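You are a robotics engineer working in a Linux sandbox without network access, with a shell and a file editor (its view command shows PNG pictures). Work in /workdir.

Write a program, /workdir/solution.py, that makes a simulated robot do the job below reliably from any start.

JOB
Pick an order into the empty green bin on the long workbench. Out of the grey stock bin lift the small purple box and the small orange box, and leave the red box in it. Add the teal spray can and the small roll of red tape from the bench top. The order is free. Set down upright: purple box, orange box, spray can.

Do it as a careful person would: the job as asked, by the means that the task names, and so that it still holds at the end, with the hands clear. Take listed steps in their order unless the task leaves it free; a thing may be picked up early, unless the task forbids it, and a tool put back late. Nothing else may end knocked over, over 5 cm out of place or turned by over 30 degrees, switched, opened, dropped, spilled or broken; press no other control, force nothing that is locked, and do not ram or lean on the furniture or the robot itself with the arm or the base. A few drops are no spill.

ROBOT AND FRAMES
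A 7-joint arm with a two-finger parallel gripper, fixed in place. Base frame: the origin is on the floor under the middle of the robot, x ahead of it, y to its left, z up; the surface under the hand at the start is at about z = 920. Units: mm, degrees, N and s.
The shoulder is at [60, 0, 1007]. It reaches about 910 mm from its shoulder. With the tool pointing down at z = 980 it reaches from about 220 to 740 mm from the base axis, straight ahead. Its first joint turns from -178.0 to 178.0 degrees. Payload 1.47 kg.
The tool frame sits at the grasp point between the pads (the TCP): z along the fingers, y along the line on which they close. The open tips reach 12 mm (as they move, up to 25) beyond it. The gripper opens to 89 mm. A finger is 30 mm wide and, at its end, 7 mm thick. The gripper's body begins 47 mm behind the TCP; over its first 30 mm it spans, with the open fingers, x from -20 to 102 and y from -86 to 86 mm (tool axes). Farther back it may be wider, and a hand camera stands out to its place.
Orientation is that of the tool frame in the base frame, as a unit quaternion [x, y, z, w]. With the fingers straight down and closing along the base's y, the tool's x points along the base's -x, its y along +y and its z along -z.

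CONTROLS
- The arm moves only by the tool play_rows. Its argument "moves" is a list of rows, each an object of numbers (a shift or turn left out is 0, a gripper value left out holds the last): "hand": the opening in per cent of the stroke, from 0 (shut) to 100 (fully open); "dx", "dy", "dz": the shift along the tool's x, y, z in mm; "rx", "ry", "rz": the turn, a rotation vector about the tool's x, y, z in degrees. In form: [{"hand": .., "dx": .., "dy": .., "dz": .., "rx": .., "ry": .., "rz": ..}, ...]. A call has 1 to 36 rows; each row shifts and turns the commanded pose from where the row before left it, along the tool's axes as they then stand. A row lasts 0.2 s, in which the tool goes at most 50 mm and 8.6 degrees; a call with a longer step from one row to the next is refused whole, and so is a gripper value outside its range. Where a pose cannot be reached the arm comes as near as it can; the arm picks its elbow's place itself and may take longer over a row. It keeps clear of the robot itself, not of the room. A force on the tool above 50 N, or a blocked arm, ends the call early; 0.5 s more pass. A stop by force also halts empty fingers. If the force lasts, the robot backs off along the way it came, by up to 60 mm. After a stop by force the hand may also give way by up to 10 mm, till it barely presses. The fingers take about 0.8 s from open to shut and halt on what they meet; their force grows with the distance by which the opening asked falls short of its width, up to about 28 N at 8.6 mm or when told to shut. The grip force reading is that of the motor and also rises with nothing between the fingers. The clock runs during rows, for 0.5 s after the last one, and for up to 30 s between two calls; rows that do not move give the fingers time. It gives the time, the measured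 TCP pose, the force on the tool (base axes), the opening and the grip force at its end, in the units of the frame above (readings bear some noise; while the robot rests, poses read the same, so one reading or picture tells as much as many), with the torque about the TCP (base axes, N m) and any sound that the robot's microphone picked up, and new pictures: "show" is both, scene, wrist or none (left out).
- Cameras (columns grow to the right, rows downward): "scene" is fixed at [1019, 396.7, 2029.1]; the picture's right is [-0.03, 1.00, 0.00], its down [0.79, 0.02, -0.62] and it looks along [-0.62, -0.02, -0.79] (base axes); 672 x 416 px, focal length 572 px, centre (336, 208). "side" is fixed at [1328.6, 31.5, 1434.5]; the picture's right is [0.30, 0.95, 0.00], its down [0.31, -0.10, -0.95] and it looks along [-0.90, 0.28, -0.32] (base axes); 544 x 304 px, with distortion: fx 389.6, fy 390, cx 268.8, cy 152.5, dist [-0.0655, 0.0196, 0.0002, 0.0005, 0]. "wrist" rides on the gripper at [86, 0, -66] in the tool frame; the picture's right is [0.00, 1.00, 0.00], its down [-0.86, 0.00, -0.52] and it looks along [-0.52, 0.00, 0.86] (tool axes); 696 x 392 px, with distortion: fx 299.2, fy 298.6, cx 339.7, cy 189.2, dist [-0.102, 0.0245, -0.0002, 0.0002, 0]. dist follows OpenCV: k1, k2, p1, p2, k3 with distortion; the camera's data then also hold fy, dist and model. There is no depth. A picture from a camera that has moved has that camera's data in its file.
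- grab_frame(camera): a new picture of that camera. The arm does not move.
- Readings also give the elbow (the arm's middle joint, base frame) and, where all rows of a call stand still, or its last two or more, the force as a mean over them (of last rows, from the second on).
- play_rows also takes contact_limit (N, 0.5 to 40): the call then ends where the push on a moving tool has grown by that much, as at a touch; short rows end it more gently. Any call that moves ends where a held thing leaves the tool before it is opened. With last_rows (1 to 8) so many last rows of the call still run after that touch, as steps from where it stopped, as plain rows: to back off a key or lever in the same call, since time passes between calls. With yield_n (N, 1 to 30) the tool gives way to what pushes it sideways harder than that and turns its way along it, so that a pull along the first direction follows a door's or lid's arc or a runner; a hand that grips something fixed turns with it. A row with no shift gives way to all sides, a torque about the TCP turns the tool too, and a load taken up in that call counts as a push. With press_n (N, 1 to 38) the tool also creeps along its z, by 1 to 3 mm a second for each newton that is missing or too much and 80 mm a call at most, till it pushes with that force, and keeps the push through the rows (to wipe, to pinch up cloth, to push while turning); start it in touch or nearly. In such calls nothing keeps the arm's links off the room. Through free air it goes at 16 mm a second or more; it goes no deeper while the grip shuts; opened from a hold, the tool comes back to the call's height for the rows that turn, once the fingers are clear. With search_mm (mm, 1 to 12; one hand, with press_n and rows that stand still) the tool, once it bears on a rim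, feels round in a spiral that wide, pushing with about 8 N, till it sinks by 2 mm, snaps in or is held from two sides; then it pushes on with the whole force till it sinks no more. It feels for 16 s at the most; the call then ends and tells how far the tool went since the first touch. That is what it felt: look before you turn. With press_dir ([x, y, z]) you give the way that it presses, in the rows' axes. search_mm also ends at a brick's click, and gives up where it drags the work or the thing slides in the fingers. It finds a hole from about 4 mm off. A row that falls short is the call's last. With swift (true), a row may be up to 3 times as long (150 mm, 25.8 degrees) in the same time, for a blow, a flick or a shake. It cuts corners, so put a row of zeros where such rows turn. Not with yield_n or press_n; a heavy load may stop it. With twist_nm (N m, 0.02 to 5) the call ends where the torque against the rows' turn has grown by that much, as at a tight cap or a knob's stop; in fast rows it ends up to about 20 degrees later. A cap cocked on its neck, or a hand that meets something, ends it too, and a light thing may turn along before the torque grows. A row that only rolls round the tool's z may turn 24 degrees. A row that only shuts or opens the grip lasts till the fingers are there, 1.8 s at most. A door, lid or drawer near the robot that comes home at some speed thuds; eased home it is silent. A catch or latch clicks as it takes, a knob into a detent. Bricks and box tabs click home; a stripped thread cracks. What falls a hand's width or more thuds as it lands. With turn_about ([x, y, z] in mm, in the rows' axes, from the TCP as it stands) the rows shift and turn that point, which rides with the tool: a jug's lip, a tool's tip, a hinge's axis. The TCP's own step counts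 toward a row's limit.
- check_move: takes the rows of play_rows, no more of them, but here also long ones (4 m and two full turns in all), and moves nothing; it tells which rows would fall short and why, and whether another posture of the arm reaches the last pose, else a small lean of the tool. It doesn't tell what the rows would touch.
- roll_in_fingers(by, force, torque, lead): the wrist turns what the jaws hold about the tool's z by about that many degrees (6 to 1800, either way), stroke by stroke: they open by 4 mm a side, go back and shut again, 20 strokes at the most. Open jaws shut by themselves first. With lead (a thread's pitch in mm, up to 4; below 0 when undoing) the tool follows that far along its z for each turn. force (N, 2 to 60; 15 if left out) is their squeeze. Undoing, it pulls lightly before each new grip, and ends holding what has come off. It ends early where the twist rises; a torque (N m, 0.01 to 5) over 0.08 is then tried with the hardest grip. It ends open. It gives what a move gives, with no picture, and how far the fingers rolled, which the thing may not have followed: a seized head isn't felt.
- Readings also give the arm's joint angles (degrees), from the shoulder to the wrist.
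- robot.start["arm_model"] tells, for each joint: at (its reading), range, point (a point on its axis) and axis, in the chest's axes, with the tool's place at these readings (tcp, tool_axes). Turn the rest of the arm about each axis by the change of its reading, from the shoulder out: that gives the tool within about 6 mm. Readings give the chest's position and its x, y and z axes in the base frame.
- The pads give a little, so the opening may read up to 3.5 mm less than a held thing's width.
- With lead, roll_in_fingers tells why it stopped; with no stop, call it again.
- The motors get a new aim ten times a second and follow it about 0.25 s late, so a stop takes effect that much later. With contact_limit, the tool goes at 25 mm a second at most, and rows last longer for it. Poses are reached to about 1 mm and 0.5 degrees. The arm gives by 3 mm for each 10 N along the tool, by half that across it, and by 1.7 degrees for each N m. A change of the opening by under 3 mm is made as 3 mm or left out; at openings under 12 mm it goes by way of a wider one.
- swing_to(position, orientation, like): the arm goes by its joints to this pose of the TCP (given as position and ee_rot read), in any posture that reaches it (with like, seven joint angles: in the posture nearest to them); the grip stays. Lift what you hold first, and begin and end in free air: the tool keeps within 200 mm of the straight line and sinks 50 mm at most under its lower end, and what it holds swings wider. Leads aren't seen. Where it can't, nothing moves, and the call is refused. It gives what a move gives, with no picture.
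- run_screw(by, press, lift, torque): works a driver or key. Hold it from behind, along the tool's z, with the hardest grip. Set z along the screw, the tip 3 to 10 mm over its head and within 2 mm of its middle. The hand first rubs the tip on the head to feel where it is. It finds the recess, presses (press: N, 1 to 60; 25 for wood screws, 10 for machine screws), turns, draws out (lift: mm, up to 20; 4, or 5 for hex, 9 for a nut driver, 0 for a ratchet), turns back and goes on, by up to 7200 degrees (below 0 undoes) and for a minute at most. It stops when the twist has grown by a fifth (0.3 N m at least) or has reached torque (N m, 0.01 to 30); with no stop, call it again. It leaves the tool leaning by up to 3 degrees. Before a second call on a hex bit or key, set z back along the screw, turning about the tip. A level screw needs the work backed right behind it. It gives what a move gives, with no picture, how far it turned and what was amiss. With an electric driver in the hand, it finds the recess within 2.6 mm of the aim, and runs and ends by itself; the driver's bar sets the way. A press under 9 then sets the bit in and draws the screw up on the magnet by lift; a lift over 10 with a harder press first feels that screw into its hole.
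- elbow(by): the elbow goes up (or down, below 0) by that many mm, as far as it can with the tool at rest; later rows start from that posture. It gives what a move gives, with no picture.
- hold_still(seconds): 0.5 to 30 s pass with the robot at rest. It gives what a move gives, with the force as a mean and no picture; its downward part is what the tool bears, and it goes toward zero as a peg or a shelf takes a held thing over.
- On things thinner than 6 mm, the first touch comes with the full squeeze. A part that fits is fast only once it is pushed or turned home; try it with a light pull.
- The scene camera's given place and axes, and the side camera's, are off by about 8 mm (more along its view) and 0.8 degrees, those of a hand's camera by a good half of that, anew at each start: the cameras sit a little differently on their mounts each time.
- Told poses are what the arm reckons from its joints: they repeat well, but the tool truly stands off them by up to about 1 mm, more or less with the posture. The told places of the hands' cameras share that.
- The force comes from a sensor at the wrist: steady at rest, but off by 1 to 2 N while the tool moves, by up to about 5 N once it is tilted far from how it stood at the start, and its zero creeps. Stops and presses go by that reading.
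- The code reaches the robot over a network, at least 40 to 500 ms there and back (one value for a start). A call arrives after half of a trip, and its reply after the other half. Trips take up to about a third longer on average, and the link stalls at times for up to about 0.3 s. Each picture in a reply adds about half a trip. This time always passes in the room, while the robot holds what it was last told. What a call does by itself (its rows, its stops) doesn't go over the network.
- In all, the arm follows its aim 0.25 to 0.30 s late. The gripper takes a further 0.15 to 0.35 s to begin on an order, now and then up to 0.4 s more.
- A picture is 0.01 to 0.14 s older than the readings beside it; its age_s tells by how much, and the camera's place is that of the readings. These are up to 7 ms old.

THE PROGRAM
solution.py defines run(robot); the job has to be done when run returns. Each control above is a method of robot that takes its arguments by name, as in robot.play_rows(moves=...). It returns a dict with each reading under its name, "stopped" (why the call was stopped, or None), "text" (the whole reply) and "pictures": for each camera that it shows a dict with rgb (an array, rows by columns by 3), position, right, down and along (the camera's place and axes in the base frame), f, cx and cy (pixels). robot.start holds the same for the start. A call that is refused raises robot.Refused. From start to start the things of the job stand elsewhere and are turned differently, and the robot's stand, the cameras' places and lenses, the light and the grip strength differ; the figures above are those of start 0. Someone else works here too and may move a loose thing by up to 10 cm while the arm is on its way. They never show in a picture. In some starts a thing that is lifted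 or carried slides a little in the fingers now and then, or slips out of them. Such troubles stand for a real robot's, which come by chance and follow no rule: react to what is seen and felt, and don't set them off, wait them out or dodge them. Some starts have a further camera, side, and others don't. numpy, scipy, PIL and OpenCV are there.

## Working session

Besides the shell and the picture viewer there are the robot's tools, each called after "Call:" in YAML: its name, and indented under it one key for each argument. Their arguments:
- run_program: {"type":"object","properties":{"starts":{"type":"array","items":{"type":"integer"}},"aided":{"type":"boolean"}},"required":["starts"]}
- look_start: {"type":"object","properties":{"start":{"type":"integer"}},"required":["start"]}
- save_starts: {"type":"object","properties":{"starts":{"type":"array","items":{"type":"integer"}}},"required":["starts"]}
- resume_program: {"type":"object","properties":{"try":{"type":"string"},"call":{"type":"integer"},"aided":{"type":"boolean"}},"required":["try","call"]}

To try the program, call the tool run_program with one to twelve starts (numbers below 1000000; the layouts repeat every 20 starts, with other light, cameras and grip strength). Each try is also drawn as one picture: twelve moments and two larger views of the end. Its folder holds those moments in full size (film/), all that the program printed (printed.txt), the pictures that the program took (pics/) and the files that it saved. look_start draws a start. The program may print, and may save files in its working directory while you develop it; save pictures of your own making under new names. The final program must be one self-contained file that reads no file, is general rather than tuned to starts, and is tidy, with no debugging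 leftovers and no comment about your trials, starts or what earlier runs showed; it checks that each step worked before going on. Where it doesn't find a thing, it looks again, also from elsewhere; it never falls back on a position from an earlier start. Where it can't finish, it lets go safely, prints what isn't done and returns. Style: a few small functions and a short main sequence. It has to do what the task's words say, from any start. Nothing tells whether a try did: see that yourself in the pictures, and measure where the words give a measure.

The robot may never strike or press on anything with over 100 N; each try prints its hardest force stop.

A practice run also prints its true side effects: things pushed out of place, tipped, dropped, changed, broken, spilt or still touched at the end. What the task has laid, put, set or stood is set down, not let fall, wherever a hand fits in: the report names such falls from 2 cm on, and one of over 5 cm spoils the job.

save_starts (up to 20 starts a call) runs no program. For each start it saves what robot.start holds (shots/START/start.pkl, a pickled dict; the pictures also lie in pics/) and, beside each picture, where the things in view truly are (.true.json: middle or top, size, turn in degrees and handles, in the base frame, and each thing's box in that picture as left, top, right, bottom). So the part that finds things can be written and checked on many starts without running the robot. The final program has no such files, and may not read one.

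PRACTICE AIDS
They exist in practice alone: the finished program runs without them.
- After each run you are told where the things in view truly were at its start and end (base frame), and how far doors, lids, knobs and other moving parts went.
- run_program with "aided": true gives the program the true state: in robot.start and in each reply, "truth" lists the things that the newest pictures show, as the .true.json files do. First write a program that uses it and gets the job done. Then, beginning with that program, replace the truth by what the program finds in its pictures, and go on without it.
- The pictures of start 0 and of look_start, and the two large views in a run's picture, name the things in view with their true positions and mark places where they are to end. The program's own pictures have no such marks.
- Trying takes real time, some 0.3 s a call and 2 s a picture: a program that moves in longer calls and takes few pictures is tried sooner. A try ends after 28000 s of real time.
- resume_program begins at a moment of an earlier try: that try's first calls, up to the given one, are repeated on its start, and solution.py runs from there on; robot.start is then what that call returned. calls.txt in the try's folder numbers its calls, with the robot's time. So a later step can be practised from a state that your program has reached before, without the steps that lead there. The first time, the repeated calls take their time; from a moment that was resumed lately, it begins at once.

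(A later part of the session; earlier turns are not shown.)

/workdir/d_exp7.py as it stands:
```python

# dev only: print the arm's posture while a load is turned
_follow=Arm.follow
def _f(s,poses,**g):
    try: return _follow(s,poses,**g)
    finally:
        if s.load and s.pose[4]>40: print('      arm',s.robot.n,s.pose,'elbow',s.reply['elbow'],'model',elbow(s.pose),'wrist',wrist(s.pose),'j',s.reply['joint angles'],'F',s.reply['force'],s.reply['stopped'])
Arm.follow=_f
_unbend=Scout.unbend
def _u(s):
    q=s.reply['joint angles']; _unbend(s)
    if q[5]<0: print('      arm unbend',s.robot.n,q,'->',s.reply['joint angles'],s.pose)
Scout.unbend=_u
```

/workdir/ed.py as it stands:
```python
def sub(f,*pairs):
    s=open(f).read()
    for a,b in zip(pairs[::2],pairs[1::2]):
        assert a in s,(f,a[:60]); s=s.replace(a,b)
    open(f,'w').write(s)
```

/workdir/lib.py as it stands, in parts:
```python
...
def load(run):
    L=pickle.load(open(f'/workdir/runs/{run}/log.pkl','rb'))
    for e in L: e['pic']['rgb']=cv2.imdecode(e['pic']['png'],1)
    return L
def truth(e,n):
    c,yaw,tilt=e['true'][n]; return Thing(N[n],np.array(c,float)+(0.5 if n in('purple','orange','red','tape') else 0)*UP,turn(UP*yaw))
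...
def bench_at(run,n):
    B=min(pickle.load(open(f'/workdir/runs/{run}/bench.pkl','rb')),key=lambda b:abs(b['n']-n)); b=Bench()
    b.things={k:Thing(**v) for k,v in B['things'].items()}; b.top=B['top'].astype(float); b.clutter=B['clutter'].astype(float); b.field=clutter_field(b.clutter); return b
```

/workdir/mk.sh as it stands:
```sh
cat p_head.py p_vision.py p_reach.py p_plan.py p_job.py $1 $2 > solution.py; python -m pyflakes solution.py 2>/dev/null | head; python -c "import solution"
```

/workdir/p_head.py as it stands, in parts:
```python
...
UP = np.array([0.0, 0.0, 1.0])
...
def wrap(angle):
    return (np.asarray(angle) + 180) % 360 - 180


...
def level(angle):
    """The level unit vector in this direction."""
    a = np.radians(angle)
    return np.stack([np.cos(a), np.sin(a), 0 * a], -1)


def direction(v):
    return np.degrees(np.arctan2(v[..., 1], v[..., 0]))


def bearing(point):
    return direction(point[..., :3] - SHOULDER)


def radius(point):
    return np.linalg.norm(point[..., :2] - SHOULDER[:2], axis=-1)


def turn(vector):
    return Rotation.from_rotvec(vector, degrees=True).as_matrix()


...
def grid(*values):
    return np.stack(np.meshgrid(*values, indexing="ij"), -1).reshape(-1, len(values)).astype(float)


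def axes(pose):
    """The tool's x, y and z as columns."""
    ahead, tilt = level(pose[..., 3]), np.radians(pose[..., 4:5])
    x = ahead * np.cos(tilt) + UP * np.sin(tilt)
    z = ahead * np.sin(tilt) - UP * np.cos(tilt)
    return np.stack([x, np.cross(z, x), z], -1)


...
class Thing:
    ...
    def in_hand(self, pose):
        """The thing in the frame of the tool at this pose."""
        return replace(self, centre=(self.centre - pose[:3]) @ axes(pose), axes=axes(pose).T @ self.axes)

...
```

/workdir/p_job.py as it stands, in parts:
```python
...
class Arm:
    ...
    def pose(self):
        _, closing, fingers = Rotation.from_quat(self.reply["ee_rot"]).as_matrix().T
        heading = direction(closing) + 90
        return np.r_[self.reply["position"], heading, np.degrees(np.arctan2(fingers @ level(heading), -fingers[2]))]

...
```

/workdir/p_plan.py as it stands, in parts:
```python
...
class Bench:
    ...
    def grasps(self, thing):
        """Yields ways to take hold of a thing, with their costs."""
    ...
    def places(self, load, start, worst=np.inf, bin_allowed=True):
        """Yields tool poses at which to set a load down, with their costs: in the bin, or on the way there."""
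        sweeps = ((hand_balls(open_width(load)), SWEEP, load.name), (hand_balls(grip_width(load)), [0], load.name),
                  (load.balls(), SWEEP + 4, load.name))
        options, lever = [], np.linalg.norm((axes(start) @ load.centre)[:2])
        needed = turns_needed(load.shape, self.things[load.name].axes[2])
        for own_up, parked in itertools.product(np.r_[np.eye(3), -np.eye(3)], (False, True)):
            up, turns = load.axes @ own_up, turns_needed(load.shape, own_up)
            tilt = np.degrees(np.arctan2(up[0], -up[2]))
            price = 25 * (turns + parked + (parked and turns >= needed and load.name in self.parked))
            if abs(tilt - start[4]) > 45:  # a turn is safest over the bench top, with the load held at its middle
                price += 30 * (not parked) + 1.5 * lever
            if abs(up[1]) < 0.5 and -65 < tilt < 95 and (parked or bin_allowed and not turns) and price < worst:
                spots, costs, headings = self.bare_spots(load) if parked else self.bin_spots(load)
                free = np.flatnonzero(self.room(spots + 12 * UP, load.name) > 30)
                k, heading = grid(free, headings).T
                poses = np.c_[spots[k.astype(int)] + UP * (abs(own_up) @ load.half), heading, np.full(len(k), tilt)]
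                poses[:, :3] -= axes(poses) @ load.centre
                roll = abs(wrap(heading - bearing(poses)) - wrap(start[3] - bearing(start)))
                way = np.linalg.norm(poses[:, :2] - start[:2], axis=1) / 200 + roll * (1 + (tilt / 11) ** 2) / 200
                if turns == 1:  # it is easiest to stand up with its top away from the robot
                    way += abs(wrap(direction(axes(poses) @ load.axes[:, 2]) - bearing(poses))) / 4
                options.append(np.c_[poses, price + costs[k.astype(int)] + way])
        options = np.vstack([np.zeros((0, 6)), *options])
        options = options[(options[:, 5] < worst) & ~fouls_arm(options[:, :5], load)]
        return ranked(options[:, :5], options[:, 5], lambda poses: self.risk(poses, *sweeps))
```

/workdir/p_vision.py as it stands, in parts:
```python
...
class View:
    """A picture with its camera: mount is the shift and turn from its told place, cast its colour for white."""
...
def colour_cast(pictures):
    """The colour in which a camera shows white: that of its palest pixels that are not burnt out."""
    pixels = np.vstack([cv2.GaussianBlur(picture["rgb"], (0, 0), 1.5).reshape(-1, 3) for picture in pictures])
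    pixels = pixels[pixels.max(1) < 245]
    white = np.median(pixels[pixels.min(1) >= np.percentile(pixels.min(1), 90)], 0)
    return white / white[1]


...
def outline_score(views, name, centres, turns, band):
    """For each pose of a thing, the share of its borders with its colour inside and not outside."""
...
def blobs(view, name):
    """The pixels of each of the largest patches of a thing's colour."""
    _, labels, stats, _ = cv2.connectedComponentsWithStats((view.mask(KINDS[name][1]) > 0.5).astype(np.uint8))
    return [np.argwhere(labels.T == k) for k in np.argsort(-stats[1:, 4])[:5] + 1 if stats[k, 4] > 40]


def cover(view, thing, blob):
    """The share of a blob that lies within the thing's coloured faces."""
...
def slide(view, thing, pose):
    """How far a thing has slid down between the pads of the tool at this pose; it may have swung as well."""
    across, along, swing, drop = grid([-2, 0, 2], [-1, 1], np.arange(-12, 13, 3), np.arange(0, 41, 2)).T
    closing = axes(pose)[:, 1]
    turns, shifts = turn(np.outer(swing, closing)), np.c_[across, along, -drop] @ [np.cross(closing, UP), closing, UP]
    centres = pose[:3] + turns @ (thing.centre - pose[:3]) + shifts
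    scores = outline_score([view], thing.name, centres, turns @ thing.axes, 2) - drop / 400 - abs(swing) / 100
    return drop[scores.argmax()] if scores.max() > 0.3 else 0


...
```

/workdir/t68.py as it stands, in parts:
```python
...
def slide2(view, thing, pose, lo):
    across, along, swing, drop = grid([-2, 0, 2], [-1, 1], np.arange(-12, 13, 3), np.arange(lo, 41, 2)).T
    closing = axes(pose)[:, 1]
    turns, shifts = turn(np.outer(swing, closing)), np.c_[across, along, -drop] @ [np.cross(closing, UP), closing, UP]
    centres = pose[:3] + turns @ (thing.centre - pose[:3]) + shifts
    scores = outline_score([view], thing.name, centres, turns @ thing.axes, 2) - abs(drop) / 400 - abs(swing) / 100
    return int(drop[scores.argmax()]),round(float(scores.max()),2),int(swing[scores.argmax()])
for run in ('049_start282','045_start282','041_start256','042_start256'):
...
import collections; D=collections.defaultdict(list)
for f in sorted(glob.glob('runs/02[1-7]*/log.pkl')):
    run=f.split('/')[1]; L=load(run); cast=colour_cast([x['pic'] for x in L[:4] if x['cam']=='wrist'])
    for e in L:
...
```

```bash
cd /workdir; sed -i "s/run=f.split('\/')\[1\]; L=load(run); cast=colour_cast(\[x\['pic'\] for x in L\[:4\] if x\['cam'\]=='wrist'\])/run=f.split('\/')[1]; L=load(run)\n    if len(L)<10: continue\n    cast=colour_cast([x['pic'] for x in L if x['cam']=='wrist'][:4])/" t68.py; OMP_NUM_THREADS=1 python t68.py | sed -n '/----/,$p'
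```

```text
---- all loads
('can', 0) 11 mean|err| [1.6 1.3] max [4 4]
('can', 6) 11 mean|err| [2.5 2.5] max [6 6]
('can', 16) 11 mean|err| [3.5 3.5] max [16 16]
('orange', 0) 14 mean|err| [2.4 2.4] max [4 4]
('orange', 6) 14 mean|err| [2.4 2.4] max [4 4]
('orange', 16) 14 mean|err| [2.4 2.4] max [4 4]
('purple', 0) 16 mean|err| [2.8 2.8] max [4 4]
('purple', 6) 16 mean|err| [2.8 2.8] max [4 4]
('purple', 16) 16 mean|err| [2.8 2.8] max [4 4]
('tape', 0) 19 mean|err| [0.2 0.2] max [2 2]
('tape', 6) 19 mean|err| [1.2 1.2] max [4 4]
('tape', 16) 19 mean|err| [1.2 1.2] max [4 4]
```

```bash
cd /workdir; python - <<'E'
from ed import sub
sub('p_vision.py','np.arange(0, 41, 2)).T','np.arange(-6, 41, 2)).T',
'''    scores = outline_score([view], thing.name, centres, turns @ thing.axes, 2) - drop / 400 - abs(swing) / 100
    return drop[scores.argmax()] if scores.max() > 0.3 else 0''',
'''    scores = outline_score([view], thing.name, centres, turns @ thing.axes, 2) - abs(drop) / 400 - abs(swing) / 100
    return max(drop[scores.argmax()], 0) if scores.max() > 0.3 else 0''')
E
grep -l leant runs/*/out.txt | tr '\n' ' '; sh mk.sh d_exp7.py d_spy.py; awk 'length>120' p_*.py
```

```text
runs/011_start43/out.txt runs/015_start7/out.txt runs/019_start26/out.txt runs/021_start26/out.txt runs/045_start282/out.txt 
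```

Call:
run_program:
  starts: [282,302,322,286,306,281]
  aided: true

```text
start 282: the program ran to its end; ended at 601 s after 370 calls; force stops 0; side effects: none; picture: runs/050_start282/film.png
truly, at the start (base frame, mm): rivets box middle [99.0, 495.0, 965.0], turned -135.0 degrees; green parts bin top [435.0, 94.0, 923.0], turned 40.0 degrees; wall anchors box middle [0.0, 594.0, 965.0], turned -135.0 degrees; starting fluid spray can middle [659.0, 561.0, 953.0], turned 148.0 degrees; electrical tape roll middle [163.0, 349.0, 929.0], turned -123.0 degrees; parts bin middle [78.0, 573.0, 980.0], turned -135.0 degrees; roofing nails box middle [113.0, 608.0, 965.0], turned -135.0 degrees; duct tape roll middle [352.0, 706.0, 1211.0], turned -45.0 degrees; friction tape roll middle [385.0, 738.0, 1211.0], turned -45.0 degrees
truly, at the end (base frame, mm): rivets box middle [363.0, 124.0, 965.0], turned -140.0 degrees; green parts bin top [435.0, 94.0, 923.0], turned 40.0 degrees; wall anchors box middle [454.0, 16.0, 965.0], turned -140.0 degrees; starting fluid spray can middle [471.0, 123.0, 1023.0], turned 139.0 degrees; electrical tape roll middle [415.0, 76.0, 932.0], turned -157.0 degrees; parts bin middle [435.0, 94.0, 980.0], turned 40.0 degrees
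truly, parts that move: first caster wheel turns from 0 (shut) to 360 (open) degrees: -0 at the start, -0 to -0 on the way, -0 at the end; second caster wheel turns from 0 (shut) to 360 (open) degrees: 0 at the start, 0 to 0 on the way, 0 at the end
tape: it is no longer there
purple box: it slipped out of the hand
spray can: it slid in the fingers
spray can: it slipped out of the hand

start 302: the program ran to its end; ended at 601 s after 325 calls; force stops 0; side effects: none; picture: runs/050_start302/film.png
truly, at the start (base frame, mm): rivets box middle [99.0, 495.0, 965.0], turned -135.0 degrees; green parts bin top [435.0, 94.0, 923.0], turned 40.0 degrees; wall anchors box middle [0.0, 594.0, 965.0], turned -135.0 degrees; starting fluid spray can middle [659.0, 561.0, 953.0], turned 148.0 degrees; electrical tape roll middle [163.0, 349.0, 929.0], turned -123.0 degrees; parts bin middle [435.0, 94.0, 980.0], turned 40.0 degrees; spirit level middle [692.0, 54.0, 946.0], turned -41.0 degrees
truly, at the end (base frame, mm): rivets box middle [363.0, 126.0, 965.0], turned -140.0 degrees; green parts bin top [435.0, 94.0, 923.0], turned 40.0 degrees; wall anchors box middle [486.0, 29.0, 965.0], turned 130.0 degrees; starting fluid spray can middle [990.0, -24.0, 953.0], turned -39.0 degrees; electrical tape roll middle [414.0, 77.0, 932.0], turned 173.0 degrees; parts bin middle [435.0, 94.0, 980.0], turned 40.0 degrees
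truly, parts that move: first caster wheel turns from 0 (shut) to 360 (open) degrees: -0 at the start, -0 to -0 on the way, -0 at the end; second caster wheel turns from 0 (shut) to 360 (open) degrees: 0 at the start, 0 to 0 on the way, 0 at the end
tape: it slipped out of the hand
orange box: it slipped out of the hand
spray can: it slipped out of the hand
Not done: the spray can has not been set down in the green bin.

start 322: the program ran to its end; ended at 391 s after 260 calls; force stops 0; side effects: none; picture: runs/050_start322/film.png
truly, at the start (base frame, mm): rivets box middle [99.0, 495.0, 965.0], turned -135.0 degrees; green parts bin top [435.0, 94.0, 923.0], turned 40.0 degrees; wall anchors box middle [0.0, 594.0, 965.0], turned -135.0 degrees; starting fluid spray can middle [659.0, 561.0, 953.0], turned 148.0 degrees; electrical tape roll middle [163.0, 349.0, 929.0], turned -123.0 degrees; parts bin middle [78.0, 573.0, 980.0], turned -135.0 degrees; roofing nails box middle [113.0, 608.0, 965.0], turned -135.0 degrees; duct tape roll middle [352.0, 706.0, 1211.0], turned -45.0 degrees; friction tape roll middle [385.0, 738.0, 1211.0], turned -45.0 degrees; emery cloth roll middle [417.0, 771.0, 1211.0], turned -45.0 degrees; quart varnish can middle [465.0, 681.0, 981.0], turned -17.0 degrees; quart floor paint can middle [553.0, 585.0, 981.0], turned 21.0 degrees; quart trim enamel can middle [367.0, 769.0, 981.0], turned -44.0 degrees
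truly, at the end (base frame, mm): rivets box middle [364.0, 126.0, 965.0], turned -140.0 degrees; green parts bin top [435.0, 94.0, 923.0], turned 40.0 degrees; wall anchors box middle [454.0, 17.0, 965.0], turned -140.0 degrees; starting fluid spray can middle [480.0, 130.0, 1023.0], turned 159.0 degrees; electrical tape roll middle [415.0, 76.0, 932.0], turned 179.0 degrees; parts bin middle [435.0, 94.0, 980.0], turned 40.0 degrees
truly, parts that move: first caster wheel turns from 0 (shut) to 360 (open) degrees: -0 at the start, -0 to -0 on the way, -0 at the end; second caster wheel turns from 0 (shut) to 360 (open) degrees: 0 at the start, 0 to 0 on the way, 0 at the end

start 286: the program ran to its end; ended at 389 s after 250 calls; force stops 0; side effects: none; picture: runs/050_start286/film.png
truly, at the start (base frame, mm): rivets box middle [170.0, 495.0, 965.0], turned -135.0 degrees; green parts bin top [378.0, 169.0, 923.0], turned -133.0 degrees; wall anchors box middle [71.0, 594.0, 965.0], turned -135.0 degrees; starting fluid spray can middle [778.0, 549.0, 1020.0], turned -85.0 degrees; electrical tape roll middle [296.0, 419.0, 929.0], turned 173.0 degrees; parts bin middle [378.0, 169.0, 980.0], turned -133.0 degrees
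truly, at the end (base frame, mm): rivets box middle [305.0, 192.0, 965.0], turned -134.0 degrees; green parts bin top [378.0, 169.0, 923.0], turned -133.0 degrees; wall anchors box middle [406.0, 96.0, 965.0], turned -134.0 degrees; starting fluid spray can middle [421.0, 205.0, 1023.0], turned -54.0 degrees; electrical tape roll middle [362.0, 150.0, 932.0], turned -158.0 degrees; parts bin middle [378.0, 169.0, 980.0], turned -133.0 degrees
purple box: it slid in the fingers

start 306: the program ran to its end; ended at 368 s after 219 calls; force stops 0; side effects: none; picture: runs/050_start306/film.png
truly, at the start (base frame, mm): rivets box middle [170.0, 495.0, 965.0], turned -135.0 degrees; green parts bin top [378.0, 169.0, 923.0], turned -133.0 degrees; wall anchors box middle [71.0, 594.0, 965.0], turned -135.0 degrees; starting fluid spray can middle [778.0, 549.0, 1020.0], turned -85.0 degrees; electrical tape roll middle [296.0, 419.0, 929.0], turned 173.0 degrees; parts bin middle [378.0, 169.0, 980.0], turned -133.0 degrees
truly, at the end (base frame, mm): rivets box middle [302.0, 191.0, 965.0], turned -133.0 degrees; green parts bin top [378.0, 169.0, 923.0], turned -133.0 degrees; wall anchors box middle [405.0, 95.0, 965.0], turned -134.0 degrees; starting fluid spray can middle [423.0, 206.0, 1023.0], turned -55.0 degrees; electrical tape roll middle [361.0, 148.0, 932.0], turned -158.0 degrees; parts bin middle [378.0, 169.0, 980.0], turned -133.0 degrees

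start 281: the program ran to its end; ended at 343 s after 195 calls; force stops 0; side effects: none; picture: runs/050_start281/film.png
truly, at the start (base frame, mm): rivets box middle [170.0, 495.0, 965.0], turned -135.0 degrees; green parts bin top [428.0, 355.0, 923.0], turned -136.0 degrees; wall anchors box middle [71.0, 594.0, 965.0], turned -135.0 degrees; starting fluid spray can middle [590.0, 424.0, 1020.0], turned 26.0 degrees; electrical tape roll middle [49.0, 431.0, 929.0], turned -32.0 degrees; parts bin middle [148.0, 573.0, 980.0], turned -135.0 degrees; roofing nails box middle [184.0, 608.0, 965.0], turned -135.0 degrees; duct tape roll middle [423.0, 706.0, 1211.0], turned -45.0 degrees; parts bin middle [428.0, 355.0, 980.0], turned -136.0 degrees
truly, at the end (base frame, mm): rivets box middle [355.0, 379.0, 965.0], turned -136.0 degrees; green parts bin top [428.0, 355.0, 923.0], turned -136.0 degrees; wall anchors box middle [452.0, 279.0, 965.0], turned -136.0 degrees; starting fluid spray can middle [464.0, 387.0, 1023.0], turned 29.0 degrees; electrical tape roll middle [411.0, 337.0, 932.0], turned -170.0 degrees; parts bin middle [428.0, 355.0, 980.0], turned -136.0 degrees; duct tape roll middle [423.0, 706.0, 1211.0], turned -45.0 degrees; friction tape roll middle [455.0, 738.0, 1211.0], turned -45.0 degrees; marking spray can middle [746.0, 434.0, 1020.0], turned 39.0 degrees
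```

```bash
cd /workdir; sh mk.sh; grep -c leant runs/050*/out.txt; for s in 302 282 322; do echo == $s; grep -v "recognise\|track\|check (" runs/050_start$s/out.txt | sed -n '/choose_grasp.*spray can/,$p' | cut -c1-215 | head -42; done
```

```text
runs/050_start281/out.txt:0
runs/050_start282/out.txt:0
runs/050_start286/out.txt:0
runs/050_start302/out.txt:0
runs/050_start306/out.txt:0
runs/050_start322/out.txt:0
== 302
   choose_grasp #233 t437 cpu0 spray can None cost inf depth 0
   TEXT call 243 t 456.7 stopped in row 8: the force on the tool changed by as much as was asked; the commanded pose now lies on the row's line, as far along as the tool got [620.5, 494.7, 1012.8] F [-0.2, 0.1, 0.4]
   !! moved can (array([661., 561., 952.]), 148.0, 90) -> [535. 356. 952.] 148.0 90 t 464.5 tcp [491.2, 284.9, 1012.6]
   drag #244 t464 cpu1 True [ 491.2  284.9 1012.6   30.1   26.5]
   choose_grasp #251 t472 cpu3 spray can [535.4 358.  951.   58.3 -10. ] r595 roll21 cost 2.6 depth 35
   check_load #263 t500 cpu0 drop 0 [-0.7  0.  -1.8] can s0.47 up[1.0, 0.0, 0.0] err [-0.6 -0.1 -1.2] tilt 90
   pick #263 t500 cpu0 w 63.6 F [0.7, -0.6, -3.5] joints [27.4, 35.1, 17.1, 66.5, -12.4, 89.8, -14.9]
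   carry from z976 at z1201 to z1180 rows [12, 17, 2]
      arm 266 [ 651.1 -130.5 1200.    15.1   79.7] elbow [69.0, -18.9, 1304.3] model [  90.   -13.2 1303.2] wrist [ 393.5 -147.2 1188.5] j [3.8, -8.0, -21.6, 116.1, 97.6, 31.7, -108.5] F [-0.8, 0.0, -4.3] None
      arm 267 [ 652.2 -129.1 1180.4   15.    79.4] elbow [73.2, -19.1, 1303.9] model [  96.5  -16.  1302.3] wrist [ 394.5 -146.1 1170.1] j [3.8, -7.2, -21.7, 117.5, 100.7, 32.1, -112.5] F [-0.8, 0.0, -4.1] None
   check_load #268 t510 cpu0 drop 40.0 [-40.    0.    5.6] can s0.47 up[0.01, 0.0, 1.0] err [-40.6   0.1   5.9] tilt 1
   carry from z1180 at z1230 to z1223 rows [3, 12, 1]
      arm 270 [ 652.  -128.5 1230.3   15.    79.4] elbow [64.9, -17.8, 1304.1] model [  81.9   -9.5 1304. ] wrist [ 394.3 -145.5 1220. ] j [3.6, -8.8, -20.6, 113.2, 91.2, 30.5, -101.5] F [-0.9, 0.1, -4.3] None
   !! moved can (array([ 651., -129., 1231.]), 120.0, 1) -> [730.  78. 995.] 130.0 117 t 515.2 tcp [576.3, 25.6, 1230.5]
   !! moved flat file (array([703., 158., 930.]), -45.0, 3) -> [707. 162. 931.] -47.0 19 t 515.2 tcp [576.3, 25.6, 1230.5]
   TEXT call 271 t 515.2 heard: thud|stopped in row 7: the held thing left the tool; the commanded pose is now the measured one [576.3, 25.6, 1230.5] F [-0.3, 0.9, -0.8] M [0.05, -0.28, -0.09] w 31.6
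      arm 271 [ 576.3   25.6 1230.5   35.3   79.8] elbow [-13.0, -23.0, 1295.1] model [   7.7   14.1 1300. ] wrist [ 338.4  -75.  1223.1] j [8.0, -24.6, -14.1, 128.0, 85.3, 37.9, -99.9] F [-0.3, 0.9, -0.8] stopped i
   !! moved can (array([730.,  78., 995.]), 130.0, 117) -> [959.   1. 953.] 141.0 90 t 517.5 tcp [576.6, 25.3, 1230.7]
   let_go #272 t518 cpu0 [ 576.6   25.3 1230.7   35.3   79.7]
spray can: it slipped out of the hand
   !! moved can (array([959.,   1., 953.]), 141.0, 90) -> [990. -24. 953.] -39.0 90 t 519.5 tcp [576.6, 25.2, 1280.5]
   scan #284 t532 cpu6 spray can [ 575.    24.7 1023. ] False
   scan #297 t552 cpu8 spray can [935.2   6.5 953. ] True
   choose_grasp #297 t552 cpu0 spray can None cost inf depth 0
   drag #297 t552 cpu0 False [ 528.7    3.9 1316.2    0.7   76.6]
   scan #320 t586 cpu8 spray can [991.3 -22.6 953. ] True
   choose_grasp #320 t586 cpu0 spray can None cost inf depth 0
   drag #320 t586 cpu0 False [ 532.5  -11.5 1319.9   -1.2   79.6]
Not done: the spray can has not been set down in the green bin.
cpu 98
== 282
   choose_grasp #223 t359 cpu0 spray can None cost inf depth 0
   TEXT call 233 t 375.3 stopped in row 8: the force on the tool changed by as much as was asked; the commanded pose now lies on the row's line, as far along as the tool got [620.9, 492.9, 1013.1] F [0.3, -0.2, 1.2]
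   !! moved can (array([661., 560., 952.]), 148.0, 90) -> [535. 355. 952.] 147.0 90 t 382.8 tcp [492.0, 284.1, 1012.7]
   drag #234 t383 cpu2 True [ 492.   284.1 1012.7   30.    25.6]
   choose_grasp #241 t390 cpu3 spray can [537.3 354.9 951.   58.  -10. ] r595 roll21 cost 2.6 depth 35
   elbow 250 [ 73.8 -73.5 -41.8] [535.1 353.7 950.7  57.8 -10.1] [2.3, 49.5, 63.3, 68.8, -42.8, 95.2, 1.2]
   check_load #253 t414 cpu0 drop 20.0 [ 2.4  0.  17.5] can s0.53 up[1.0, -0.0, 0.0] err [-0.9 -0.8 -1.8] tilt 90
   TEXT call 254 t 415.5 stopped in row 4: the force on the tool changed by as much as was asked; the commanded pose now lies on the row's line, as far along as the tool got [535.1, 353.8, 971.6] F [-0.3, -0.6, 0.3]
   let_go #255 t417 cpu0 [535.2 353.9 971.6  57.9 -10. ]
spray can: it slid in the fingers
   scan #268 t432 cpu9 spray can [534.7 353.2 953. ] True
   choose_grasp #270 t432 cpu3 spray can [534.2 353.6 951.   58.2 -10. ] r592 roll21 cost 2.6 depth 35
   check_load #282 t464 cpu0 drop 0 [-0.4  0.  -1.6] can s0.43 up[1.0, -0.0, -0.01] err [-0.5 -0.1 -0.6] tilt 90
   pick #282 t464 cpu0 w 63.7 F [0.2, -0.1, -3.2] joints [10.5, 41.7, 47.1, 65.8, -30.4, 93.9, -5.5]
   carry from z976 at z1201 to z1180 rows [12, 17, 2]
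   !! moved can (array([535., 355., 977.]), 148.0, 90) -> [531. 352. 953.] 148.0 90 t 466.7 tcp [533.4, 353.5, 1073.7]
   TEXT call 284 t 466.7 stopped in row 6: the held thing left the tool; the commanded pose is now the measured one [533.4, 353.5, 1073.7] F [0.2, 0.0, 0.2] M [-0.01, 0.04, 0.01] w 10.9
   let_go #285 t469 cpu0 [ 533.5  353.9 1073.5   58.2  -10.3]
spray can: it slipped out of the hand
   scan #298 t483 cpu8 spray can [533.3 353.4 953. ] True
   choose_grasp #300 t483 cpu3 spray can [531.6 350.8 951.   58.8 -10. ] r588 roll22 cost 2.7 depth 35
   check_load #312 t514 cpu0 drop 0 [-1.2 -0.  -1.8] can s0.41 up[1.0, 0.0, 0.0] err [-2.3 -0.1  0.3] tilt 90
   pick #312 t514 cpu0 w 65.6 F [0.1, -0.4, -2.9] joints [9.4, 39.9, 46.9, 68.7, -29.4, 92.5, -6.2]
   carry from z976 at z1201 to z1181 rows [12, 17, 2]
      arm 315 [ 651.1 -130.2 1201.    15.1   80. ] elbow [75.8, 3.0, 1304.0] model [  89.8  -13.1 1303.2] wrist [ 393.5 -146.7 1188.6] j [-33.6, -7.7, 12.8, 116.4, 100.6, 36.4, -107.9] F [0.2, -0.2, -2.8] None
      arm 316 [ 652.2 -129.1 1180.8   15.    80. ] elbow [79.0, 1.2, 1304.5] model [  97.2  -16.2 1302.2] wrist [ 394.6 -145.6 1168. ] j [-33.3, -6.9, 12.8, 118.0, 103.8, 36.5, -112.7] F [0.3, -0.3, -2.6] None
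   check_load #317 t524 cpu0 drop 0 [-1.2  0.  -1.8] can s0.41 up[-0.0, 0.0, 1.0] err [-1.  -0.3  0.5]
      arm 319 [ 651.5 -130.2 1181.3   15.    80. ] elbow [79.0, 1.2, 1304.5] model [  96.6  -16.  1302.3] wrist [ 393.9 -146.4 1168.8] j [-33.4, -6.9, 12.6, 117.9, 103.6, 36.8, -111.8] F [0.0, -0.2, -2.6] None
      arm 320 [ 651.3 -129.2 1039.6   15.    80.4] elbow [120.9, -28.0, 1296.9] model [ 171.4  -48.5 1279.1] wrist [ 393.8 -145.2 1025.4] j [-32.9, 3.0, 11.2, 126.8, 122.3, 44.1, -139.3] F [0.2, -0.3, -2.6] None
      arm 321 [ 651.9 -130.2 1023.4   15.    79.7] elbow [129.0, -32.0, 1294.9] model [ 180.6  -53.  1274.3] wrist [ 394.3 -146.8 1012. ] j [-32.7, 4.6, 10.9, 127.0, 123.1, 44.4, -141.2] F [0.2, -0.2, 1.4] stopped i
   set_down #322 t537 cpu0 True [ 651.9 -129.5 1020.8   15.    80. ] r606 roll27 dz 2.6 uv [  20.7 -309.6]
   choose_grasp #328 t544 cpu1 spray can [ 650.4 -131.5 1085.   -12.6    0. ] r605 roll0 cost 2.6 depth 35
   check_load #340 t564 cpu0 drop 6.0 [ 1.  -0.  69.9] can s0.47 up[-0.0, -0.0, 1.0] err [ 2.8 -0.9 -8.9] tilt 1
   pick #340 t564 cpu0 w 65.6 F [0.0, -0.2, -3.0] joints [-32.5, 37.9, 42.6, 46.9, -25.2, 102.4, 10.8]
   carry from z1108 at z1258 to z1253 rows [8, 9, 1]
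   check_load #345 t571 cpu0 drop 8.0 [ 1.  -0.  71.9] can s0.47 up[0.0, -0.0, 1.0] err [ 2.8 -0.3 -7. ] tilt 1
   set_down #350 t584 cpu0 True [ 472.4  124.6 1094.9  370.2   -0.3] r431 roll-7 dz 7.3 uv [47.4  0.3]
cpu 98
== 322
   choose_grasp #174 t273 cpu0 spray can None cost inf depth 0
   TEXT call 185 t 289.8 stopped in row 8: the force on the tool changed by as much as was asked; the commanded pose now lies on the row's line, as far along as the tool got [619.7, 493.2, 1012.8] F [0.0, -0.5, 0.5]
   !! moved can (array([661., 561., 952.]), 148.0, 90) -> [536. 352. 952.] 148.0 90 t 297.1 tcp [493.4, 282.0, 1012.8]
   drag #186 t297 cpu1 True [ 493.4  282.  1012.8   30.3   26. ]
   choose_grasp #193 t303 cpu3 spray can [536.8 353.  951.   57.8 -10. ] r593 roll21 cost 2.6 depth 35
   elbow 202 [ 73.8 -73.8 -41.1] [535.6 349.8 950.7  57.7 -10. ] [1.6, 48.9, 63.0, 69.7, -42.1, 94.7, 0.8]
   check_load #205 t326 cpu0 drop 0 [-1.2 -0.  -2.1] can s0.43 up[1.0, -0.0, 0.0] err [-2.7 -0.5 -0.8] tilt 90
   pick #205 t326 cpu0 w 63.6 F [0.4, -0.5, -3.4] joints [3.3, 47.8, 62.6, 65.8, -41.1, 98.0, -0.7]
   carry from z976 at z1176 to z1181 rows [11, 19, 1]
      arm 208 [ 712.5 -159.7 1174.2   15.1   79.9] elbow [110.9, -235.0, 1182.0] model [ 154.3  -41.8 1286.6] wrist [ 454.8 -174.9 1163.3] j [-90.3, 53.1, 89.2, 111.1, -33.3, -3.3, -21.4] F [0.3, -0.2, -3.0] None
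   TEXT call 209 t 337.3 out of reach, approached as far as the arm can: row 1 [712.3, -159.8, 1174.7] F [0.2, -0.7, -3.4] M [0.03, 0.03, 0.11] w 63.6
      arm 210 [ 712.5 -159.5 1181.2   15.1   80. ] elbow [118.1, -101.0, 1281.0] model [ 152.3  -40.9 1287.4] wrist [ 454.8 -174.8 1170. ] j [-86.0, 18.6, 76.6, 103.3, 88.4, 20.2, -112.1] F [0.5, -0.3, -3.1] None
   check_load #211 t338 cpu0 drop 38.0 [-38.6  -0.    4.5] can s0.43 up[0.0, 0.0, 1.0] err [-40.2  -0.4   5.4]
   carry from z1181 at z1231 to z1222 rows [3, 14, 1]
      arm 213 [ 712.4 -159.  1231.1   15.1   80. ] elbow [116.0, -78.9, 1289.2] model [ 140.4  -35.5 1291.7] wrist [ 454.7 -174.4 1219.8] j [-86.2, 13.6, 74.9, 99.5, 81.0, 23.4, -99.4] F [0.5, -0.3, -3.2] None
   elbow 214 [ 39.2 144.1 -37.8] [ 479.6  132.5 1232.7   54.6   80. ] [-56.4, -46.0, 30.0, 137.7, 101.1, 90.4, -95.5]
      arm 214 [ 479.6  132.5 1232.7   54.6   80. ] elbow [-16.9, 163.9, 1242.9] model [ -56.1   19.8 1280.7] wrist [ 286.   -38.6 1228.1] j [-56.4, -46.0, 30.0, 137.7, 101.1, 90.4, -95.5] F [0.4, -0.2, -3.2] None
   TEXT call 215 t 344.7 out of reach, approached as far as the arm can: row 1 [479.9, 132.3, 1232.9] F [0.6, -0.1, -3.3] M [0.01, 0.03, 0.09] w 63.6
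      arm 216 [ 478.7  132.5 1221.3   55.2   80. ] elbow [-30.9, 141.1, 1253.1] model [ -53.2   20.1 1281.9] wrist [ 286.5  -40.2 1217.3] j [-49.1, -43.0, 26.7, 138.9, 98.6, 85.6, -97.9] F [0.3, -0.5, -3.5] None
   check_load #217 t346 cpu0 drop 40.0 [-40.5  -0.    4.8] can s0.43 up[0.0, 0.0, 1.0] err [-42.1   0.3   5.9]
      arm 219 [ 479.5  131.9 1223.3   54.6   80. ] elbow [-31.0, 142.0, 1251.9] model [ -54.4   19.9 1281.4] wrist [ 285.9  -39.2 1218.8] j [-49.1, -43.3, 26.7, 138.8, 98.7, 85.1, -97.5] F [0.4, -0.1, -3.4] None
      arm 220 [ 478.4  131.2 1082.9   55.2   80. ] elbow [-10.9, 124.0, 1268.0] model [  19.6    7.4 1302.2] wrist [ 286.1  -41.4 1079. ] j [-48.4, -36.6, 33.9, 153.1, 105.3, 82.4, -118.7] F [0.4, -0.6, -3.2] None
      arm 221 [ 479.3  132.1 1047.2   55.1   79.3] elbow [2.0, 112.1, 1277.1] model [  54.2    1.  1304.9] wrist [ 287.1  -40.7 1045.7] j [-48.3, -32.5, 36.4, 155.1, 107.1, 80.1, -125.0] F [-0.8, 1.9, -0.9] stopped 
   !! moved can (array([ 479.,  131., 1049.]), 160.0, 1) -> [ 480.  130. 1023.] 159.0 0 t 360.1 tcp [480.1, 131.5, 1047.9]
   set_down #222 t360 cpu0 True [ 479.2  132.2 1063.8   54.9   80. ] r440 roll37 dz -15.9 uv [58.2  0.6]
   TEXT call 225 t 364.4 out of reach, approached as far as the arm can: row 2 (row 2: the arm would meet the robot's body; short by 4.0 mm and 6.0 degrees) [477.5, 130.3, 1272.3] F [0.3, -0.7, -0.5] M [0.09, -0.02,
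   scan #245 t375 cpu6 spray can [ 477.7  129.8 1023. ] True
cpu 61
```

View /workdir/runs/050_start302/film.png

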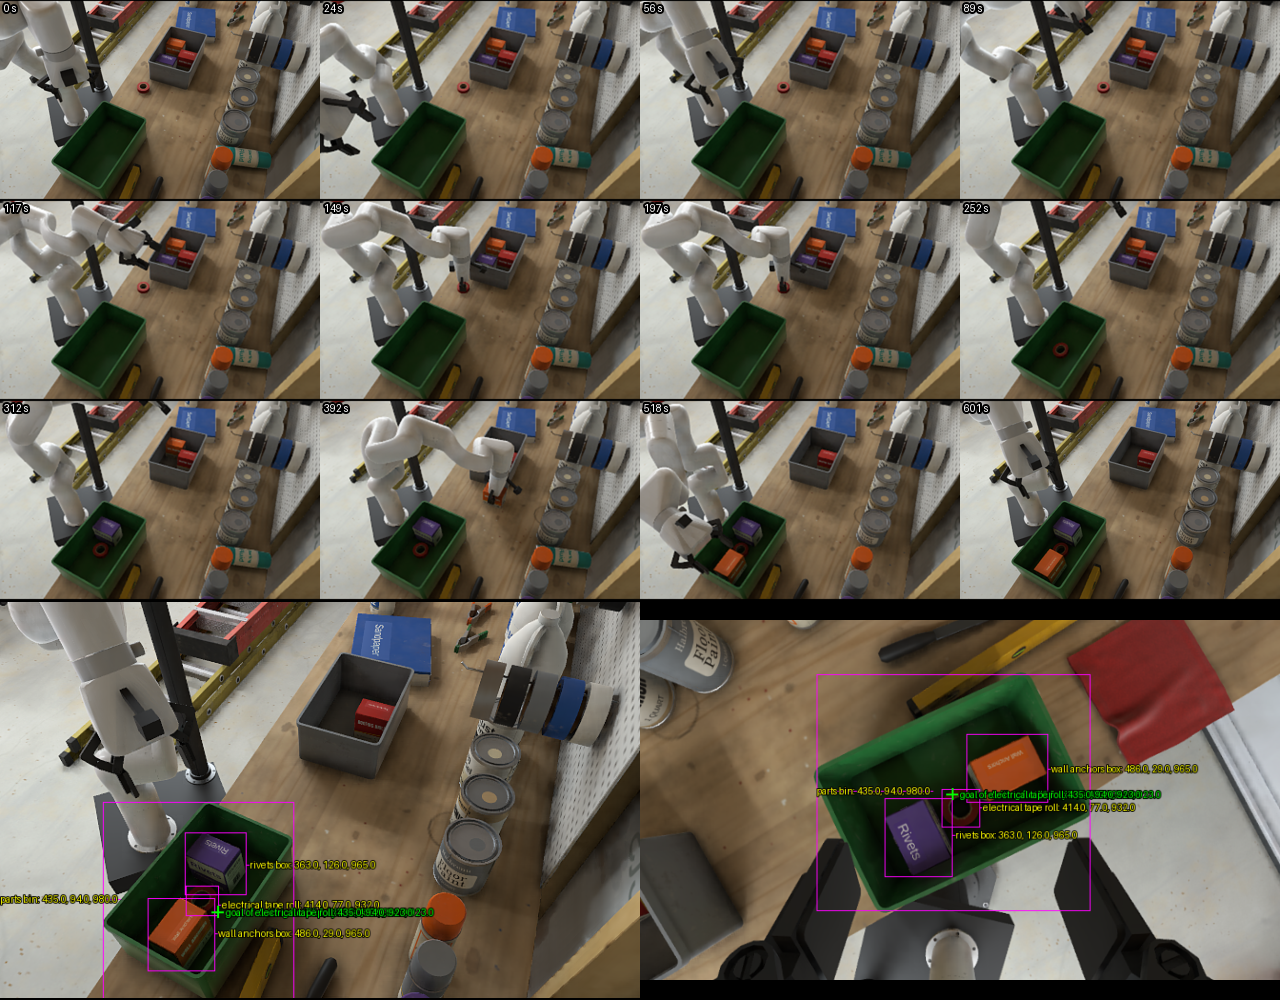

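```bash
cd /workdir; cat > t70.py <<'E'
from lib import *
def slide3(view, thing, pose):
    across, along, swing, drop = grid([-2, 0, 2], [-1, 1], np.arange(-12, 13, 3), np.arange(-6, 41, 2)).T
    closing = axes(pose)[:, 1]
    turns, shifts = turn(np.outer(swing, closing)), np.c_[across, along, -drop] @ [np.cross(closing, UP), closing, UP]
    centres = pose[:3] + turns @ (thing.centre - pose[:3]) + shifts
    scores = outline_score([view], thing.name, centres, turns @ thing.axes, 2) - abs(drop) / 400 - abs(swing) / 100
    k=scores.argmax(); slid=Thing(thing.name,centres[k],turns[k]@thing.axes); b=blobs(view,thing.name)[:1]
    return (max(drop[k],0) if scores[k]>.3 else 0), (cover(view,slid,b[0])-cover(view,thing,b[0]) if b else 0)
import collections; D=collections.defaultdict(list)
for f in sorted(glob.glob('runs/02[1-7]*/log.pkl')+glob.glob('runs/0[45][0-9]*/log.pkl')):
    run=f.split('/')[1]; L=load(run)
    if len(L)<10: continue
    cast=colour_cast([x['pic'] for x in L if x['cam']=='wrist'][:4])
    for e in L:
        n=e['tag'].split('_')[-1]
        if e['tag'].startswith('deliver') and e['cam']=='wrist' and n in e['true'] and (e['true'][n][2] or 0)<3 and 50<e['w']<70 and np.linalg.norm(e['true'][n][0]-e['p'])<90:
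            _,cl,f=e['R'].T; h=direction(cl)+90; pose=np.r_[e['p'],h,np.degrees(np.arctan2(f@level(h),-f[2]))]
            v=View(e['pic'],e['mount'],cast); t=truth(e,n); kind=n+('_mid' if n=='can' and abs(t.centre[2]-pose[2])<30 else '')
            for dz in (-3,0,6,16,28):
                if n!='can' and dz>16: continue
                d,c=slide3(v,replace(t,centre=t.centre+dz*UP),pose); D[kind,dz].append([d-max(dz,0),c,d])
for k,v in sorted(D.items()):
    v=np.array(v); good=(abs(v[:,0])<7)&(v[:,2]>0); bad=v[:,0]>=10
    print(k,len(v),'right, gain min %.2f'%v[good,1].min(initial=9),'| too large:',v[bad][:,:2].round(2).tolist(),'| too small',int((v[:,0]<=-10).sum()))
E
OMP_NUM_THREADS=1 python t70.py
```

```text
('can', -3) 22 right, gain min 0.01 | too large: [] | too small 0
('can', 0) 22 right, gain min -0.01 | too large: [] | too small 0
('can', 6) 22 right, gain min -0.01 | too large: [] | too small 0
('can', 16) 22 right, gain min -0.01 | too large: [] | too small 1
('can', 28) 22 right, gain min -0.03 | too large: [] | too small 3
('can_mid', -3) 14 right, gain min 9.00 | too large: [[30.0, -0.21], [40.0, -0.35], [38.0, -0.21], [38.0, -0.23]] | too small 0
('can_mid', 0) 14 right, gain min 0.02 | too large: [[40.0, -0.32], [40.0, -0.24], [40.0, -0.24]] | too small 0
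('can_mid', 6) 14 right, gain min 0.00 | too large: [] | too small 0
('can_mid', 16) 14 right, gain min -0.00 | too large: [] | too small 6
('can_mid', 28) 14 right, gain min -0.00 | too large: [] | too small 8
('orange', -3) 42 right, gain min -0.02 | too large: [] | too small 0
('orange', 0) 42 right, gain min -0.04 | too large: [] | too small 0
('orange', 6) 42 right, gain min -0.02 | too large: [] | too small 0
('orange', 16) 42 right, gain min -0.00 | too large: [] | too small 0
('purple', -3) 31 right, gain min -0.03 | too large: [] | too small 0
('purple', 0) 31 right, gain min -0.04 | too large: [] | too small 0
('purple', 6) 31 right, gain min -0.00 | too large: [] | too small 0
('purple', 16) 31 right, gain min 0.08 | too large: [] | too small 0
('tape', -3) 28 right, gain min -0.02 | too large: [] | too small 0
('tape', 0) 28 right, gain min -0.02 | too large: [] | too small 0
('tape', 6) 28 right, gain min -0.00 | too large: [] | too small 0
('tape', 16) 28 right, gain min 0.13 | too large: [] | too small 0
```

```bash
cd /workdir; cat > t71.py <<'E'
from lib import *
b=bench_at('050_start302',251); t=b.things['spray can']; ro=lambda p:wrap(p[3]-bearing(p))
print(t.centre,{k:(v.centre.round(),round(float(direction(v.axes[:,0])))) for k,v in b.things.items() if 'bin' in k})
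seen=set()
for cost,g in b.grasps(t):
    if cost>30: break
    load=t.in_hand(g)
    if g[4] in seen: continue
    seen.add(g[4]); print('grasp',g,round(cost,1),'lever',np.linalg.norm((t.centre-g[:3])[:2]).round())
    for c,p in itertools.islice(b.places(load,g),4): print('     ',round(c,1),p,'r',radius(p).round(),'roll',ro(p).round())
E
OMP_NUM_THREADS=1 python t71.py | head -50
```

```text
[535.4 358.  953. ] {'green bin': (array([436.,  96., 980.]), 40), 'grey bin': (array([ 76., 575., 980.]), -135)}
grasp [535.4 358.  951.   58.3   0. ] 2.6 lever 0.0
      52.7 [290. 380. 951.  60.   0.] r 444.0 roll 1.0
      54.1 [470. 410. 951.  45.   0.] r 580.0 roll 0.0
      55.8 [560. 320. 951.  30.   0.] r 594.0 roll -3.0
      56.6 [290. 380. 951.  75.   0.] r 444.0 roll 16.0
grasp [535.4 358.  951.   58.3   5. ] 3.4 lever 0.0
      52.7 [290. 380. 951.  60.   5.] r 444.0 roll 1.0
      54.2 [470. 410. 951.  45.   5.] r 580.0 roll 0.0
      55.8 [560. 320. 951.  30.   5.] r 594.0 roll -3.0
      56.6 [290. 380. 951.  75.   5.] r 444.0 roll 16.0
grasp [535.4 358.  951.   58.3  -5. ] 3.4 lever 0.0
      52.7 [290. 380. 951.  60.  -5.] r 444.0 roll 1.0
      54.2 [470. 410. 951.  45.  -5.] r 580.0 roll 0.0
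      55.8 [560. 320. 951.  30.  -5.] r 594.0 roll -3.0
      56.6 [290. 380. 951.  75.  -5.] r 444.0 roll 16.0
grasp [535.4 358.  951.   58.3 -10. ] 4.2 lever 0.0
      38.4 [ 651.9 -129.5 1020.    15.    80. ] r 606.0 roll 27.0
      39.0 [ 351.4  441.4 1020.    45.    80. ] r 529.0 roll -12.0
      39.1 [ 350.  592. 1020.   90.   80.] r 659.0 roll 26.0
      40.2 [ 651.7  -69.  1020.    30.    80. ] r 596.0 roll 37.0
grasp [535.4 358.  951.   58.3  10. ] 4.2 lever 0.0
      52.8 [290. 380. 951.  60.  10.] r 444.0 roll 1.0
      54.2 [470. 410. 951.  45.  10.] r 580.0 roll 0.0
      55.9 [560. 320. 951.  30.  10.] r 594.0 roll -3.0
      56.7 [290. 380. 951.  75.  10.] r 444.0 roll 16.0
grasp [535.4 358.  951.   58.3  15. ] 4.9 lever 0.0
      52.9 [290. 380. 951.  60.  15.] r 444.0 roll 1.0
      54.3 [470. 410. 951.  45.  15.] r 580.0 roll 0.0
      56.0 [560. 320. 951.  30.  15.] r 594.0 roll -3.0
      56.7 [290. 380. 951.  75.  15.] r 444.0 roll 16.0
grasp [535.4 358.  951.   58.3  20. ] 6.7 lever 0.0
      53.0 [290. 380. 951.  60.  20.] r 444.0 roll 1.0
      54.5 [470. 410. 951.  45.  20.] r 580.0 roll 0.0
      56.2 [560. 320. 951.  30.  20.] r 594.0 roll -3.0
      56.8 [290. 380. 951.  75.  20.] r 444.0 roll 16.0
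grasp [535.4 358.  957.   58.3 -15. ] 8.4 lever 0.0
      36.8 [ 377.2  467.2 1020.    45.    75. ] r 565.0 roll -11.0
      38.1 [ 646.1 -131.  1020.    15.    75. ] r 601.0 roll 28.0
      39.4 [ 378.   556.5 1020.    60.    75. ] r 641.0 roll -0.0
      39.7 [ 646.5  -72.  1020.    30.    75. ] r 591.0 roll 37.0
grasp [535.4 358.  954.   58.3  25. ] 8.8 lever 0.0
      53.2 [290. 380. 954.  60.  25.] r 444.0 roll 1.0
      54.7 [470. 410. 954.  45.  25.] r 580.0 roll 0.0
      56.4 [560. 320. 954.  30.  25.] r 594.0 roll -3.0
      56.9 [290. 380. 954.  75.  25.] r 444.0 roll 16.0
grasp [535.4 358.  957.   58.3  30. ] 11.2 lever 0.0
      53.5 [290. 380. 957.  60.  30.] r 444.0 roll 1.0
      54.9 [470. 410. 957.  45.  30.] r 580.0 roll 0.0
      56.7 [560. 320. 957.  30.  30.] r 594.0 roll -3.0
```

```bash
cd /workdir; python - <<'E'
from ed import sub
sub('p_vision.py',
'''    return max(drop[scores.argmax()], 0) if scores.max() > 0.3 else 0''',
'''    best = scores.argmax()
    slid = Thing(thing.name, centres[best], turns[best] @ thing.axes)
    covers_less = any(cover(view, slid, blob) < cover(view, thing, blob) - 0.1 for blob in blobs(view, thing.name)[:1])
    return 0 if scores[best] < 0.3 or covers_less else max(drop[best], 0)''')
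sub('p_plan.py',
'''                way = np.linalg.norm(poses[:, :2] - start[:2], axis=1) / 200 + roll * (1 + (tilt / 11) ** 2) / 200
''','''                way = np.linalg.norm(poses[:, :2] - start[:2], axis=1) / (60 if parked else 200)
                way += roll * (1 + (tilt / 11) ** 2) / 200
''')
E
awk 'length>120' p_*.py; export OMP_NUM_THREADS=1; python t65.py 2 6
(timeout 500 python t63.py 0 'spray can' 2 > v/a0.txt &  timeout 500 python t63.py 1 'spray can' 2 > v/a1.txt; wait); cat v/a0.txt v/a1.txt | cut -c1-3 | sort | uniq -c; grep -h BAD v/a0.txt v/a1.txt | cut -c1-200; sh mk.sh d_exp7.py d_spy.py
```

```text
021_start22 167 [660. 564. 953.] OK  drag240 t25 r597 [c3 lever0 t-10/23>t80/-12 r529 [351. 441.]] [c2 lever0 t0/0>t0/-7 r432 [473. 126.]] 3s
021_start26 169 [ 777.  550. 1020.] OK  [c38 lever12 t70/-6>t70/33 r401 [412. 193.]] 0s
022_start46 170 [ 778.  550. 1020.] OK  [c33 lever12 t70/0>t70/33 r403 [414. 194.]] 0s
045_start282 66 [536. 353. 953.] OK  [c3 lever0 t-10/22>t80/-12 r529 [351. 441.]] [c2 lever0 t0/0>t0/-7 r431 [473. 124.]] 3s
049_start282 66 [536. 354. 953.] OK  [c3 lever0 t-10/21>t80/-12 r529 [351. 441.]] [c2 lever0 t0/0>t0/-7 r432 [474. 124.]] 3s
050_start286 201 [ 778.  551. 1020.] OK  [c40 lever12 t75/-6>t75/33 r408 [418. 196.]] 0s
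050_start306 170 [ 776.  551. 1020.] OK  [c40 lever12 t75/-6>t75/33 r407 [416. 196.]] 0s
050_start322 174 [658. 561. 953.] OK  drag250 t25 r583 [c3 lever0 t-10/22>t80/-12 r529 [351. 441.]] [c2 lever0 t0/0>t-0/-7 r430 [472. 125.]] 4s
      2 42
      7 BAD
     27 OK 
BAD 030_start207 [614. 418.] bin0 top-69 up[ 1. -0.  0.]: [c6 lever0 t10/-69>t10/0 r665] [c3 lever0 t5/0>t5/0 r665] [c3 lever0 t5/0>t5/0 r665] [c3 lever0 t5/0>t5/0 r665] [c3 lever0 t5/0>t5/0 r665] [c3
BAD 022_start32 [492. 427.] bin0 top-95 up[ 1. -0.  0.]: drag170 [c3 lever0 t5/-110>t5/2 r660] [c3 lever0 t5/2>t5/2 r660] [c3 lever0 t5/2>t5/2 r660] [c3 lever0 t5/2>t5/2 r660] [c3 lever0 t5/2>t5/2 r66
BAD 022_start32 [530. 464.] bin0 top-22 up[ 1. -0.  0.]: [c3 lever0 t5/-22>t5/4 r666] [c3 lever0 t5/4>t5/4 r666] [c3 lever0 t5/4>t5/4 r666] [c3 lever0 t5/4>t5/4 r666] [c3 lever0 t5/4>t5/4 r666] [c3 le
BAD 022_start20 [569. 421.] bin0 top-123 up[ 1. -0. -0.]: [c3 lever0 t0/-123>t0/0 r665] [c2 lever0 t0/0>t0/0 r665] [c2 lever0 t0/0>t0/0 r665] [c2 lever0 t0/0>t0/0 r665] [c2 lever0 t0/0>t0/0 r665] [c2 
BAD 030_start203 [379. 649.] bin0 top-84 up[1. 0. 0.]: NOGRASP 0s
BAD 022_start28 [638. 497.] bin0 top-100 up[1. 0. 0.]: NOGRASP 0s
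BAD 022_start24 [312. 581.] bin0 top-116 up[1. 0. 0.]: [c3 lever0 t0/-116>t0/-0 r645] [c2 lever0 t0/-0>t0/-0 r645] [c2 lever0 t0/-0>t0/-0 r645] [c2 lever0 t0/-0>t0/-0 r645] [c2 lever0 t0/-0>t0/-0 r645
```

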